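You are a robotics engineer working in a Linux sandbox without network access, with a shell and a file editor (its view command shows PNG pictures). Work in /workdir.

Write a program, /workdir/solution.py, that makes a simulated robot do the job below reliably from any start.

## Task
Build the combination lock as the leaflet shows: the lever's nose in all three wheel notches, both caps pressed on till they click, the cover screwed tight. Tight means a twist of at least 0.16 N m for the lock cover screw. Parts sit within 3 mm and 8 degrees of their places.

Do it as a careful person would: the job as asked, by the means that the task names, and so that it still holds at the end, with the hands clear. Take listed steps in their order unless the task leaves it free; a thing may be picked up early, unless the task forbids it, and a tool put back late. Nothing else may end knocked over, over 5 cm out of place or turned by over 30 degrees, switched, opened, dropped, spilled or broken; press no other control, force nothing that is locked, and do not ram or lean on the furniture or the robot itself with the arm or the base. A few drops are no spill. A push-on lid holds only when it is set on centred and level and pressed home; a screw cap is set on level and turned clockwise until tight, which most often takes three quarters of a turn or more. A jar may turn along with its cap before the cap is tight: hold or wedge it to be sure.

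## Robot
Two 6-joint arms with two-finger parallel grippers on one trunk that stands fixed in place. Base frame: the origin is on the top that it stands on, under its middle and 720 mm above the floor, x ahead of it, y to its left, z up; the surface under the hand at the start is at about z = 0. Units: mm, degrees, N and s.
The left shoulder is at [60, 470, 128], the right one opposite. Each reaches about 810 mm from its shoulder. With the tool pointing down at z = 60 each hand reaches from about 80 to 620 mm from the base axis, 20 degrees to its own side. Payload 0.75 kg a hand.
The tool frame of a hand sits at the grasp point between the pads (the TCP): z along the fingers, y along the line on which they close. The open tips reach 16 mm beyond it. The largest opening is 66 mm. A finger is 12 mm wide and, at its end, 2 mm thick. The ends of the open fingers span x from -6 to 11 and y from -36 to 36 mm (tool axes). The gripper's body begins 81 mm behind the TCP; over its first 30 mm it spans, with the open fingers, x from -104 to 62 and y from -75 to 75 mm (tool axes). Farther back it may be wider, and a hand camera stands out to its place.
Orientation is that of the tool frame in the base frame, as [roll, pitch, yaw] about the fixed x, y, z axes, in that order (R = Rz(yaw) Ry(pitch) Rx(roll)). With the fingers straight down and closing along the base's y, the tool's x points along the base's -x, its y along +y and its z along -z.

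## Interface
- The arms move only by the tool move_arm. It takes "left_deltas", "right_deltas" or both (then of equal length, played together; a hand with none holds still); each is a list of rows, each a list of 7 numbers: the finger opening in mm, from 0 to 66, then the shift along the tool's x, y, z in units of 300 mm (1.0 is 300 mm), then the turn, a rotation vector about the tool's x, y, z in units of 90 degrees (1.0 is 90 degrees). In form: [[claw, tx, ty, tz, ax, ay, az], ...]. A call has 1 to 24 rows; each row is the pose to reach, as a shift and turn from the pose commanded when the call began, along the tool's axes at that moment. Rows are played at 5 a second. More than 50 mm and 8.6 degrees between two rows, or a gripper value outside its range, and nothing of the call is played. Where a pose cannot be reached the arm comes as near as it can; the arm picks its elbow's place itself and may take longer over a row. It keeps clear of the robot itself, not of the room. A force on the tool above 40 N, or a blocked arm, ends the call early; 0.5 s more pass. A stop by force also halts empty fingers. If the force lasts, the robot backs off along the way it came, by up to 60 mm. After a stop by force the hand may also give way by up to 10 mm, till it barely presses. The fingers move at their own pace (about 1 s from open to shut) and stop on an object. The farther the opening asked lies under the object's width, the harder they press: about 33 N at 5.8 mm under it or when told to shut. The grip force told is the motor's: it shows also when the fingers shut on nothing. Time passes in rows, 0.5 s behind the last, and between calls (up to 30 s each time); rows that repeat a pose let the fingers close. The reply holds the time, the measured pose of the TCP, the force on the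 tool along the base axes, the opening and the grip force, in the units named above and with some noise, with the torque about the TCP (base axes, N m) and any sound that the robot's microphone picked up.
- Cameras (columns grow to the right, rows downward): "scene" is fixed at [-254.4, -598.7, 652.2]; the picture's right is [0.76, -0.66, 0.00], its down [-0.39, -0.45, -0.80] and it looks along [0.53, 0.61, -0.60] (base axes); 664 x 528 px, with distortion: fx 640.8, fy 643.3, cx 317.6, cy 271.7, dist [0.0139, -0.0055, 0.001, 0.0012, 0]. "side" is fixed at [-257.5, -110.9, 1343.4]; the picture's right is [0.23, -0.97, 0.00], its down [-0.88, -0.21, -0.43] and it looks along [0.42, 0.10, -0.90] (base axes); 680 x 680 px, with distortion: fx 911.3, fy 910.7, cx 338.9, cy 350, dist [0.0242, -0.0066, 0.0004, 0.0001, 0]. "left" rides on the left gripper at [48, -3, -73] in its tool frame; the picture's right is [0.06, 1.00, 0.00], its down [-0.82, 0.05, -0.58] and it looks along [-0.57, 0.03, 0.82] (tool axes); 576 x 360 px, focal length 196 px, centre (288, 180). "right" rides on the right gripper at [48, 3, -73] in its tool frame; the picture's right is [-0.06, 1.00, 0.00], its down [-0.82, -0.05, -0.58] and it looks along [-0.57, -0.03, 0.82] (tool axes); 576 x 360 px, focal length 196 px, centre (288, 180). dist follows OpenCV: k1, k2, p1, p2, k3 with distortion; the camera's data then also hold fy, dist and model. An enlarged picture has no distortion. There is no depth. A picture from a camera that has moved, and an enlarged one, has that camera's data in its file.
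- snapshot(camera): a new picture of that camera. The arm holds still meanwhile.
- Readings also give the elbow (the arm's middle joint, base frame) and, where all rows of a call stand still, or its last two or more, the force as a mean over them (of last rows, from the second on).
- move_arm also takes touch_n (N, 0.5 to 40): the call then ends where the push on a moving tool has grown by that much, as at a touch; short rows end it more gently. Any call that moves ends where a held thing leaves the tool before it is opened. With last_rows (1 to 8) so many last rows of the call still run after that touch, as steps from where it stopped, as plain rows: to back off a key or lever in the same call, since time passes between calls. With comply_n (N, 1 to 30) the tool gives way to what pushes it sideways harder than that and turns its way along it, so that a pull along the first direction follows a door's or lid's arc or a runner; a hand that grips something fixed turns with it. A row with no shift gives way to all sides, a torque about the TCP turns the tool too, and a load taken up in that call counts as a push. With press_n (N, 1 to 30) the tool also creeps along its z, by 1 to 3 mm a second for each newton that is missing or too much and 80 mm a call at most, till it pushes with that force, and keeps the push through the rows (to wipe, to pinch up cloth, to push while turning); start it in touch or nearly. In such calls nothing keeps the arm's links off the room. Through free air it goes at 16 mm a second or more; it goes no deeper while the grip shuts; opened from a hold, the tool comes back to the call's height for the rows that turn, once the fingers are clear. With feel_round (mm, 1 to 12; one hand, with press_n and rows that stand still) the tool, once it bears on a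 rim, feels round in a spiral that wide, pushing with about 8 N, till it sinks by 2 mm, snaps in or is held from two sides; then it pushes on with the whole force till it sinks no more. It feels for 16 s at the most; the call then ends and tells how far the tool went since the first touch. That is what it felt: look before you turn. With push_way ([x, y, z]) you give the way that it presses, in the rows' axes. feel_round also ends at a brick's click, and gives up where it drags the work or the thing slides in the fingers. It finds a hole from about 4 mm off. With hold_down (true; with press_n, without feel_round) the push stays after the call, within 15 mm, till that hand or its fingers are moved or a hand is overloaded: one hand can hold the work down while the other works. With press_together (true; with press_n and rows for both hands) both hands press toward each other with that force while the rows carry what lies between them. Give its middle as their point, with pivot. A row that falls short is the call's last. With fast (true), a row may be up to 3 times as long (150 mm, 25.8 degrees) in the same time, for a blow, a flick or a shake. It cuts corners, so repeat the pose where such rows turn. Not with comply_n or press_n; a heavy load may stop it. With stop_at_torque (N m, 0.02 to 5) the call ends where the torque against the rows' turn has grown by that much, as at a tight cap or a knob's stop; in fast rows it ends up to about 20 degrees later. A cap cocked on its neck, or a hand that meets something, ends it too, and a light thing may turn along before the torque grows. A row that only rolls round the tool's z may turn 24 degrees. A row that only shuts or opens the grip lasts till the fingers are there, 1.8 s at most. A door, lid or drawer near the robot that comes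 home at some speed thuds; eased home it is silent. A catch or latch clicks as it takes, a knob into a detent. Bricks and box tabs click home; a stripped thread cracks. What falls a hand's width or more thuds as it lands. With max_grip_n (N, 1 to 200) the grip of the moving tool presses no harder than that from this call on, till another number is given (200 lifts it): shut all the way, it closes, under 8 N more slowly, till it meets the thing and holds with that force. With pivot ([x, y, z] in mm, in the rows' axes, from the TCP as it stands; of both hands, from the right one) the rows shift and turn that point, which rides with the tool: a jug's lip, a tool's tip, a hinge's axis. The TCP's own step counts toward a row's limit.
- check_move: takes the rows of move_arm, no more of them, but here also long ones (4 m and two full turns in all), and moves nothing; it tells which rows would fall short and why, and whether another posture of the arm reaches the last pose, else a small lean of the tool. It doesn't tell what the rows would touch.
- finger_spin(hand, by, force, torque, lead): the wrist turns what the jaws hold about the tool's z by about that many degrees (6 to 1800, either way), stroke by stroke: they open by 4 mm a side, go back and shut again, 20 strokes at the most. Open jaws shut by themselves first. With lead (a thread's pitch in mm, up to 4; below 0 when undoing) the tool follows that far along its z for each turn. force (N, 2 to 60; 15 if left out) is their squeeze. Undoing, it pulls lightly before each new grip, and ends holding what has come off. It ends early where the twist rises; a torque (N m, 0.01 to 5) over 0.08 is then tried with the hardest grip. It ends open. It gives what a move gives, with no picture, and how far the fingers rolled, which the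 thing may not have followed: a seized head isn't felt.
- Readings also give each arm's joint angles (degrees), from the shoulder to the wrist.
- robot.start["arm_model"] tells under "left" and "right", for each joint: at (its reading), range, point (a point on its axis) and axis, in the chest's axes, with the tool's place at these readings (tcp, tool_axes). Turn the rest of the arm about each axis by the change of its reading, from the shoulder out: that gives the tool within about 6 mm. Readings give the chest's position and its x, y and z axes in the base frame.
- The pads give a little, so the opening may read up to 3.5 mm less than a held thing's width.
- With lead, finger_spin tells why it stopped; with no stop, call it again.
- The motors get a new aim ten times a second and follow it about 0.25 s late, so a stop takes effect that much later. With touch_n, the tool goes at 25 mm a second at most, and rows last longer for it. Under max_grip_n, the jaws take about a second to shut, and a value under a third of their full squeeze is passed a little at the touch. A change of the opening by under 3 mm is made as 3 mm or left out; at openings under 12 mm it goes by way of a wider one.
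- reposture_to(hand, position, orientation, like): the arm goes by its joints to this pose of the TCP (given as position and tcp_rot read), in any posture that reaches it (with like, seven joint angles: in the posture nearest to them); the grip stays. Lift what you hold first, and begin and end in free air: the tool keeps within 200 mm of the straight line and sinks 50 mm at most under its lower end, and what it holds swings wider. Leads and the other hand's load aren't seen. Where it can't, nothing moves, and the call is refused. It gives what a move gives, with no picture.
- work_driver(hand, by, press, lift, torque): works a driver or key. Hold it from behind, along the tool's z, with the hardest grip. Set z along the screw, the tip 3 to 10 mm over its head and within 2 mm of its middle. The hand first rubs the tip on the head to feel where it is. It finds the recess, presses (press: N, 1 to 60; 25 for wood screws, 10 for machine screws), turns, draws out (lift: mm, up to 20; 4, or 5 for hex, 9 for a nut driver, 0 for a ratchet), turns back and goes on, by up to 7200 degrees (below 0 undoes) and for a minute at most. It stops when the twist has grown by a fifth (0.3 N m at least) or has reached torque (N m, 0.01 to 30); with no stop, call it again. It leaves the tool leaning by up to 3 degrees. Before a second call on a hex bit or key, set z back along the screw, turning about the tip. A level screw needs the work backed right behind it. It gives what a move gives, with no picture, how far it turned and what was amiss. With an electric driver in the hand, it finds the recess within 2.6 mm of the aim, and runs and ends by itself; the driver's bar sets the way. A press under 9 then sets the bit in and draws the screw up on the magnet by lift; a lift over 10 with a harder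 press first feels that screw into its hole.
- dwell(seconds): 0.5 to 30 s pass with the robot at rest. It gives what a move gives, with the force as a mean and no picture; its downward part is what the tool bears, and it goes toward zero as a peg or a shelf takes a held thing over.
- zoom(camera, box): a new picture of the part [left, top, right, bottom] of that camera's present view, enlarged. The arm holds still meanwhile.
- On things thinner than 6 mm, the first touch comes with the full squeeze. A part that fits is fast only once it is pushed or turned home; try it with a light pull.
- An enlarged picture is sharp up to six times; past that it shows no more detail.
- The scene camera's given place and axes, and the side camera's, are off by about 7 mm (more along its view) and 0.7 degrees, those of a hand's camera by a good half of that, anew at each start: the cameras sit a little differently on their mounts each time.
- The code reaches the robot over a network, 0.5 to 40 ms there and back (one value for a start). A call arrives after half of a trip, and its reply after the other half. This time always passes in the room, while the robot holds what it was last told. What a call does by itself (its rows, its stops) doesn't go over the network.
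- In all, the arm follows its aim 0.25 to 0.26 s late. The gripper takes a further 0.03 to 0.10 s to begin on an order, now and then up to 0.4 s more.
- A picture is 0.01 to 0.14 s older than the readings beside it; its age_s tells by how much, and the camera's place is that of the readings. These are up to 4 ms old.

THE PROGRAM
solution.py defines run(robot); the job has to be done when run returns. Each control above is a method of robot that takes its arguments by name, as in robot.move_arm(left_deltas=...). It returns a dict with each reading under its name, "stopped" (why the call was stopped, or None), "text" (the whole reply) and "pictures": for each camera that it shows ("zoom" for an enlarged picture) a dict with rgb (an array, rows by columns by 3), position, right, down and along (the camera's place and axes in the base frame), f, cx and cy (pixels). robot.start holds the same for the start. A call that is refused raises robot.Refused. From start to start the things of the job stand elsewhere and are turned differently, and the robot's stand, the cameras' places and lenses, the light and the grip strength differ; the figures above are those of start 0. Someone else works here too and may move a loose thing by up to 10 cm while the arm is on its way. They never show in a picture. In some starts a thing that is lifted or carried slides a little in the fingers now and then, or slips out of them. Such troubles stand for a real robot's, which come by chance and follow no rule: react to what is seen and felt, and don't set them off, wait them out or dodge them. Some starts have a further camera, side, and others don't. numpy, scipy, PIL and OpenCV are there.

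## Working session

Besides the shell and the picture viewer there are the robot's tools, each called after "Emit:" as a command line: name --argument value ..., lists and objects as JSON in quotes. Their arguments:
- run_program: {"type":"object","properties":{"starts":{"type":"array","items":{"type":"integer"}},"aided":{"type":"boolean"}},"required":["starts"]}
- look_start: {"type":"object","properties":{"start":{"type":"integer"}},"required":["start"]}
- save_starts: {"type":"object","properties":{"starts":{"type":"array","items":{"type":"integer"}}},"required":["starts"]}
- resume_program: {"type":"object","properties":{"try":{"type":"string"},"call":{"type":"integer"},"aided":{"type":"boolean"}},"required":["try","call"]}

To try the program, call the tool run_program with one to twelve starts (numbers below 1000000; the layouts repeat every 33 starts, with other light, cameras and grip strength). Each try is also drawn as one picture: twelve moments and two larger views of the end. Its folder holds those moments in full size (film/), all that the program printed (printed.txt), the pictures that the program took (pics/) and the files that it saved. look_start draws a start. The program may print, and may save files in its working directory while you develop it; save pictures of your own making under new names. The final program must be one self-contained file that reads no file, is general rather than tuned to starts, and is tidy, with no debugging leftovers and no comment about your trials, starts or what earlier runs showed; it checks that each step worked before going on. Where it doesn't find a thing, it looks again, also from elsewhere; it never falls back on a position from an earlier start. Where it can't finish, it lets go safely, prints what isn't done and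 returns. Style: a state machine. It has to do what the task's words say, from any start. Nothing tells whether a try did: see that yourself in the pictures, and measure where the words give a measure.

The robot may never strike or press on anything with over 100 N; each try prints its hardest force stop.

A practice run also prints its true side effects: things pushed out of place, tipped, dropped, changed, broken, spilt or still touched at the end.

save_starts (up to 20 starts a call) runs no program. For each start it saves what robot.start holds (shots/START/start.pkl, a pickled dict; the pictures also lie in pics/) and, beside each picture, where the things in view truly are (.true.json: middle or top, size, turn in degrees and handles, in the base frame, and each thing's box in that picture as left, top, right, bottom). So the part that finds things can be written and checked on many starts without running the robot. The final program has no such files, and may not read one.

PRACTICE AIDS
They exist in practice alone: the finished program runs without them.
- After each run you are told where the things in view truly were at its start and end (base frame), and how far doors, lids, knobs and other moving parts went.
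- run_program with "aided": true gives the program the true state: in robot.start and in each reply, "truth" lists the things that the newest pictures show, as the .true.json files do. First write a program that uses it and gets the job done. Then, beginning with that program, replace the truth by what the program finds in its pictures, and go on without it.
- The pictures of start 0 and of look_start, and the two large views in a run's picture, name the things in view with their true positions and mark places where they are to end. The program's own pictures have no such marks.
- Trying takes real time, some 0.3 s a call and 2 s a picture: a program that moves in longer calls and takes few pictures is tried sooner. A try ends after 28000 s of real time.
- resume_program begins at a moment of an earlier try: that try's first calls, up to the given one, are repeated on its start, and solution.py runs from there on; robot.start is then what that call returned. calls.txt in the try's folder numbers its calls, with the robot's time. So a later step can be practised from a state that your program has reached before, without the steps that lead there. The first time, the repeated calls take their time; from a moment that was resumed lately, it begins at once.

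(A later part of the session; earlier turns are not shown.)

```bash
cd /workdir && cat src/80_job.py; cat dev/h.py dev/log.py dev/e8.py dev/e9.py
```

```text
# ---------------------------------------------------------------- the job

NUDGES = [(-1.3, 0), (1.3, 0), (0, 1.3), (0, -1.3), (0, 0), (-2.6, 0), (2.6, 0), (-1.5, 1.8), (1.5, -1.8), (-1.5, -1.8), (1.5, 1.8)]


class Job:
    """The state machine: every state is a method that returns the next one."""

    def __init__(self, robot):
        self.link = Link(robot)
        self.arms = self.left, self.right = Arm(self.link, 'left'), Arm(self.link, 'right')
        self.parts = leaflet()
        self.base = self.ground = self.space = self.part = self.move = self.held = None

    # ------------------------------------------------------------ helpers

    def others(self, part=None):
        return [(BASE, self.base)] + [p.placed for p in self.parts if p.pose is not None and p is not part]

    def travel(self, arm, T, load=()):
        """Take the hand, and the points of what it holds, to a pose by a clear way."""
        if not arm.in_step:
            arm.regain_step()
        points = np.vstack([hand_points(arm.opening if len(load) == 0 else self.move.width), *load])
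        path = self.space.route(arm, arm.inverse(T), points)
        arm.trim = np.zeros(6)
        if not arm.follow((path[:1], 25), (path[1:-1], 40), (path[-2:-1], 40), (path[-1:], 18)):
            raise Trouble('the arm was stopped on its way')

    def park(self, arm):
        T = shift(300, -380 * arm.sign, 230) @ rot(Z, 25 * arm.sign) @ DOWN
        if norm(arm.pose[:3, 3] - T[:3, 3]) > 30:
            self.travel(arm, T)

    def rise(self, arm, height):
        start = arm.forward(arm.aim)
        if not arm.go(shift(z=height) @ start, 12):
            raise Trouble('the arm was stopped while rising')

    def look(self, arm, shape, pose, margin):
        return take_view(arm, (apply(pose, shape.corners)[:, None] + margin * np.vstack([np.eye(3), -np.eye(3)])).reshape(-1, 3))

    def check_hold(self):
        width = self.move.arm.read('grip_width')
        if not -4.5 < width - self.move.width < 1.5:
            raise Trouble(f'the {self.part.name} is not in the fingers')

    def carry(self, goal):
        load = apply(self.held, self.part.shape.corners)
        self.travel(self.move.arm, goal @ inv(self.held), [load])
        self.check_hold()

    def let_go(self):
        arm = self.move.arm
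        arm.grip(jaw_opening(self.move.width))
        self.held = None
        self.rise(arm, HOVER)

    # ------------------------------------------------------------ states

    def choose(self):
        self.part = next((part for part in self.parts if not part.fitted), None)
        return self.plan if self.part else None

    def plan(self):
        self.space = Space(self.ground, self.others(self.part))
        task = self.space, self.arms, self.part.kind, self.part.pose, self.base @ self.part.target
        self.move = plan_move(*task, [])
        if self.move.cost > 2 * MOVE_COST:
            self.move = plan_move(*task, self.space.clearings(4))
        if not np.isfinite(self.move.cost):
            raise Trouble(f'no grip leads the {self.part.name} to its place')
        self.part.pose = self.move.start
        m = self.move; note('PLAN', self.part.name, m.arm.side, round(m.cost, 1), 'final' if m.final else m.goal[:3, 3], 'tilts', [round(float(angle_between((p @ m.grip)[:3, 2], -UP))) for p in (m.start, m.goal)], m.arm.inverse(m.start @ m.grip).round(), m.arm.inverse(m.goal @ m.grip).round(), 'pt', inv(m.grip)[:3, 3]) #dev
        return self.pick

    def pick(self):
        part, move, arm = self.part, self.move, self.move.arm
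        self.park(self.arms[arm is self.left])
        if part.kind is cover and move.final:
            self.travel(arm, shift(z=HOVER + 14) @ move.goal @ move.grip)
            arm.land(shift(z=HOVER) @ move.goal @ move.grip, 1.0, tries=1)
            seat = inv(self.base) @ move.goal
            self.sight_lock(arm)
            move.goal = self.base @ seat
        hover = shift(z=HOVER) @ part.pose @ move.grip
        arm.opening = jaw_opening(move.width)
        self.travel(arm, shift(z=14) @ hover)
        arm.land(hover, 1.0, tries=1)
        view = self.look(arm, *part.placed, 8)
        found = fit(part.shape, part.pose, [view], (3, 3, 0.7, 0.3, 0.3, 4), 2.5, others=self.others(part))
        part.pose = found.pose
        grasp = part.pose @ move.grip
        clear = apply(part.pose, part.shape.corners)[:, Z].max() - apply(grasp, (0, 0, FINGER_TIP))[Z] + 3
        arm.land(grasp, 1.3, clear, tries=3)
        arm.grip(0)
        miss = apply(inv(arm.pose), grasp[:3, 3]) * (1, 0, 1)
        note('  grip', arm.read('grip_width'), arm.read('grip_force'), 'miss', miss) #dev
        self.check_hold()
        self.held = self.gripped = shift(*miss) @ inv(move.grip)
        self.rise(arm, HOVER)
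        return self.align if move.final else self.set_down

    def set_down(self):
        move, arm = self.move, self.move.arm
        self.carry(shift(z=24) @ move.goal)
        arm.land(shift(z=8) @ move.goal @ inv(self.held), 2.0, tries=2)
        arm.go(move.goal @ inv(self.held), 3)
        self.part.pose = arm.pose @ self.held
        self.let_go()
        return self.plan

    def sight_lock(self, arm, *views):
        """Correct the lock's place by a picture from where the hand is."""
        views = [self.look(arm, BASE, self.base, 0), *views]
        found = fit(BASE, self.base, views, (2, 2, 0.02, 0.002, 0.002, 0.6), 2.0, others=self.others(), slack=0.05)
        if found.seen > 80:
            self.base = found.pose
        for part in self.parts:
            if part.fitted:
                part.pose = self.base @ part.seat

    def sight_held(self):
        """Measure how the part sits in the fingers, and where the lock is."""
        part, arm = self.part, self.move.arm
        part.pose = arm.pose @ self.held
        view = self.look(arm, *part.placed, 10)
        view.gap = self.move.width + 2
        if part.kind is not cover:
            self.sight_lock(arm, view)
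        fits = [fit(part.shape, shift(z=-slid) @ view.tool @ self.gripped, [view], (1.0, 0.15, 0.6, 0.3, 1.5, 1.5), 1.5, axes=view.tool)
                for slid in (0, 3, 6)]
        found = max(zip(fits, (0, 0.03, 0.04)), key=lambda pair: pair[0].score - pair[1])[0]
        note('  HELD', pose_step(inv(view.tool) @ found.pose @ inv(self.gripped)), [round(f.score, 2) for f in fits]) #dev
        self.held = inv(view.tool) @ found.pose

    def home(self, height=0.0):
        """The tool's pose with the held part over its seat."""
        return shift(*self.nudge, height) @ self.base @ self.seat @ inv(self.held)

    def height(self):
        """How far the held part is above its seat."""
        return (self.move.arm.pose @ self.held - self.base @ self.seat)[Z, 3]

    def lower(self, height):
        """Lower the held part; tells whether it went along."""
        arm = self.move.arm
        moved = arm.go(self.home(height), 3)
        note('  push', round(height, 1), arm.pose[:3, 3] - self.home(height)[:3, 3], arm.read('wrist_force'), arm.read('grip_width')) #dev
        self.check_hold()
        return moved and self.height() < height + 3

    def align(self):
        part, arm = self.part, self.move.arm
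        self.seat = shift(z=-part.drop) @ inv(self.base) @ self.move.goal
        self.nudge, self.pecks = np.zeros(2), 0
        self.carry(shift(z=part.entry + 26) @ self.base @ self.seat)
        arm.land(self.home(part.entry + 12), 1.0, tries=1)
        self.sight_held()
        return self.enter

    def enter(self):
        """Bring the part onto its pin or into its hole."""
        part, arm = self.part, self.move.arm
        arm.land(self.home(part.entry + 3), 0.8)
        self.clicks = self.link.clicks
        if self.lower(part.entry - 5) or self.height() < part.entry - 2:
            return self.press if part.kind in (post_cap, lever_cap) else self.insert
        return self.peck

    def peck(self):
        """Lift off the rim and aim a little to the side."""
        arm = self.move.arm
        if self.pecks == len(NUDGES):
            raise Trouble(f'the {self.part.name} does not find its way in')
        arm.go(self.home(self.part.entry + 12), 6)
        if not arm.in_step:
            arm.regain_step()
        self.sight_held()
        ahead = heading(arm.pose[:3, X])
        self.nudge = apply(rot(Z, ahead), (*NUDGES[self.pecks], 0))[:2]
        self.pecks += 1
        note('  PECK', self.nudge) #dev
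        return self.enter

    def press(self):
        """Push a cap on until it clicks."""
        for depth in (1, 4, 7, 10, 13):
            if self.link.clicks > self.clicks:
                break
            self.lower(-depth)
        if self.link.clicks == self.clicks:
            return self.peck
        self.move.arm.go(self.home(self.height()), 5)
        return self.release

    def insert(self):
        """Take the part down as far as the fingers can follow it."""
        part, arm = self.part, self.move.arm
        lifts = np.arange(0, part.drop + 3, 0.5)
        free = np.isfinite(self.space.crowding(shift(z=lifts - 0.8) @ self.home(), hand_points(jaw_opening(self.move.width))))
        lowest = lifts[free.argmax()] if free.any() else part.drop
        for height in np.r_[np.arange(self.height() - 8, lowest + 2, -8), lowest]:
            if not self.lower(height) and not self.wiggle(height):
                break
        return self.release

    def wiggle(self, height):
        """Turn and rock the part a little while it is pushed down; tells whether it came free."""
        arm, axis = self.move.arm, self.base @ self.seat
        height = max(height, self.height() - 5)
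        for turn, x, y in ((3, 0, 0), (-3, 0, 0), (0, 1.5, 0), (0, -1.5, 0), (0, 0, 1.5), (0, 0, -1.5), (6, 0, 0), (-6, 0, 0)):
            arm.go(axis @ shift(x, y) @ rot(Z, turn) @ inv(axis) @ self.home(height), 2)
            note('  wiggle', turn, x, y, self.height() - height, arm.read('wrist_force')) #dev
            if self.height() < height + 2:
                return self.lower(height)
        return False

    def release(self):
        part, arm = self.part, self.move.arm
        self.let_go()
        part.pose, part.fitted = self.base @ part.seat, True
        close = self.look(arm, *part.placed, 8)
        self.sight_lock(arm, close)
        found = fit(part.shape, self.base @ part.seat, [close], (0.3, 0.3, 3, 1, 1, 4), 2.5, others=self.others(part))
        note('SEATED', part.name, pose_step(inv(self.base @ part.seat) @ found.pose), round(found.score, 2)) #dev
        if part.kind is bolt:
            found = fit(part.shape, self.base @ part.seat, [close], (0.7, 0.7, 0.05, 0.02, 0.02, 1), 1.5, others=self.others(part))
            change = inv(self.base) @ found.pose @ inv(part.seat)
            note('BOLT', pose_step(inv(self.base @ part.seat) @ found.pose)) #dev
            for rider in self.parts:
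                if rider.kind in (bolt, lever, lever_cap):
                    rider.seat = shift(*apply(change, rider.seat[:3, 3]) - rider.seat[:3, 3]) @ rider.seat
        return self.choose

    def run(self, state):
        while state:
            state = state()
_fit = fit; _ov = [0]
def _name(shape): return next((k for k, v in globals().items() if v is shape and k.isupper()), '?')
def fit(shape, pose, views, spread, reach, axes=np.eye(4), others=(), slack=0.3):
    f = _fit(shape, pose, views, spread, reach, axes, others, slack)
    if len(views) <= 2 and _name(shape) != '?':
        fr = make_pose(apply(pose, shape.middle), axes[:3, :3]); _ov[0] += 1
        note('  fit', _ov[0], _name(shape), pose_step(inv(fr) @ f.pose @ inv(pose) @ fr), 'score %.2f n %d' % (f.score, f.seen))
        v = views[0]; im = np.clip(v.rgb[..., ::-1] * min(2., 110 / np.median(v.rgb)), 0, 255).astype('uint8').copy()
        P, px, n, sc = seen_edges(shape, f.pose, v, others)
        for p in px: cv2.circle(im, tuple((p * 16).astype(int)), 10, (0, 255, 0), -1, cv2.LINE_AA, 4)
        cv2.putText(im, f'{_ov[0]} {_name(shape)} {f.score:.2f}', (4, 18), 0, .6, (0, 255, 255), 2); cv2.imwrite(f'ov{_ov[0]:03d}.jpg', im)
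    return f
def known_job(robot, start=0):
    job = Job(Logged(robot)); K = pickle.loads(KNOWN)[start]
    for a, (o, m) in zip(job.arms, K['cal']): a.offset, a.mount = o, m; a.aim = a.joints
    job.base = K['base']
    for p in job.parts: p.pose = K['poses'][p.name]
    job.ground = np.zeros(MAP_SHAPE, np.float32)
    def block(x0, x1, y0, y1, h):
        (i0, i1), (j0, j1) = map_cells(np.array([[x0, y0], [x1, y1]])); job.ground[i0:i1, j0:j1] = h
    block(280, 515, 215, 400, 10); block(208, 370, -260, -62, 10); block(400, 600, -560, -270, 100); block(220, 380, -480, -345, 60); block(410, 470, -260, -40, 30)
    block(545, 700, -600, 800, 400); block(-200, 700, 548, 800, 1000); block(-45, 45, -45, 45, 66); block(-200, 25, -30, 30, 1000)
    return job
ARM_KEYS = ('offset', 'trim', 'opening', 'command', 'aim', 'in_step', 'lens', 'frame', 'told_mount', 'mount')
def save_state(job, tag, offset=0):
    n = len(LOG) - 1 + offset; m = job.move
    d = dict(reading=_strip(job.link.reading), arms=[{k: getattr(a, k) for k in ARM_KEYS} for a in job.arms],
             parts=[{k: v for k, v in vars(p).items() if k != 'kind'} for p in job.parts], part=job.part and job.parts.index(job.part),
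             move=m and dict(vars(m), arm=job.arms.index(m.arm)), n=n,
             rest={k: v for k, v in vars(job).items() if isinstance(v, (np.ndarray, int, float, str, type(None))) and k not in ('part', 'move', 'space')})
    d['rest']['ground'] = job.ground.astype(np.float16)
    pickle.dump(d, open(f'state_{n}.pkl', 'wb')); note('STATE', n, tag)
def load_state(robot, path):
    d = pickle.load(open('/workdir/runs/' + path, 'rb')); real = robot.start
    class Pre: start = pickle.load(open('/workdir/shots/0/start.pkl', 'rb'))
    job = Job(Pre); job.link.robot = Logged(robot); job.link.reading = real if 'left_position' in real else d['reading']
    vars(job).update(d['rest']); job.ground = job.ground.astype(np.float32)
    for a, v in zip(job.arms, d['arms']): vars(a).update(v)
    for p, v in zip(job.parts, d['parts']): vars(p).update(v)
    if d['part'] is not None: job.part = job.parts[d['part']]
    if d['move']: job.move = Move(**dict(d['move'], arm=job.arms[d['move']['arm']]))
    job.space = Space(job.ground, job.others(job.part))
    return job, d['n']
def drive(job, state, until=lambda: False, offset=0):
    try:
        while state and not until():
            if state.__name__ in ('choose', 'enter', 'release', 'tighten'): save_state(job, state.__name__ + ' ' + (job.part.name if job.part else ''), offset)
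            state = state()
    finally:
        save_log()
import pickle, time
np.set_printoptions(precision=2, suppress=True, linewidth=200)
LOG = []
def _strip(r):
    d = {k: v for k, v in r.items() if k != 'pictures'}
    d['pictures'] = {c: {k: v for k, v in p.items() if k != 'rgb'} for c, p in (r.get('pictures') or {}).items()}
    return d
class Logged:
    def __init__(s, robot):
        s.robot = robot; s.start = robot.start; s.Refused = robot.Refused
        LOG.append(('start', {}, _strip(robot.start)))
    def __getattr__(s, name):
        def f(**kw):
            r = getattr(s.robot, name)(**kw); LOG.append((name, kw, _strip(r)))
            extra = [l for l in r.get('text', '').splitlines() if l.split(':')[0].split('_')[0] not in ('left', 'right', 't', 'chest position', 'chest axes') and 'allow a turn' not in l]
            if extra and name not in ('zoom', 'snapshot'): note('  >>', name, ' | '.join(extra)[:400])
            return r
        return f
def save_log(): pickle.dump(LOG, open('log.pkl', 'wb'))
_out = None
def note(*a):
    global _out
    if _out is None: _out = open('notes.txt', 'a')
    print(f'[{len(LOG)-1}]', *a, file=_out, flush=True)
def run(robot):
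    job, n = load_state(robot, '012_start0/state_175.pkl')
    job.base = shift(277.1, 72.2, -0.6) @ rot(Z, -89.9)
    for p, q in zip(job.parts, leaflet()):
        p.seat, p.mouth = q.seat, q.mouth
        if p.fitted: p.pose = job.base @ p.seat
    drive(job, job.choose, lambda: job.parts[-2].fitted, n)
    save_state(job, 'end', n)
def run(robot):
    job, n = load_state(robot, '021_start0/state_515.pkl'); arm = job.move.arm; part = job.part
    pose = job.base @ shift(*PILLARS[0], 85)
    arm.grip(20); arm.go(shift(z=25) @ arm.forward(arm.aim), 8)
    for x in (3.5, 1.5):
        T = shift(*pose[:3, 3]) @ rot(Z, 70) @ DOWN @ shift(-x, 0, -FINGER_TIP)
        for thr in (0.06, 0.10, 0.14, 0.18, 0.24):
            if not arm.in_step: arm.regain_step()
            arm.opening = 20
            arm.land(shift(z=12) @ T, 1.0, tries=1)
            v = job.look(arm, SCREW, pose, 10); f = fit(SCREW, pose, [v], (2, 2, .3, .1, .1, .1), 2.5, others=[job.parts[13].placed])
            pose = f.pose; T = shift(*pose[:3, 3]) @ rot(Z, 70) @ DOWN @ shift(-x, 0, -FINGER_TIP)
            arm.land(shift(z=2) @ T, 0.7, 4); arm.go(shift(z=-2) @ T, 2); e = arm.pose[:3, 3] - T[:3, 3]
            w = arm.grip(0)
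            rows = [[0, 0, 0, 0, 0, 0, a / 90] for a in np.arange(2, 41, 2.)]
            j0 = arm.joints[5]
            r = job.link.call('move_arm', right_deltas=rows, pivot=[x, 0, 0], stop_at_torque=thr)
            note('x', x, 'thr', thr, e, w, 'turned', round(arm.joints[5] - j0, 1), arm.read('torque'), arm.read('grip_width'))
            arm.lose_step(); arm.grip(20); arm.go(shift(z=30) @ arm.pose, 8)
    save_log()
```

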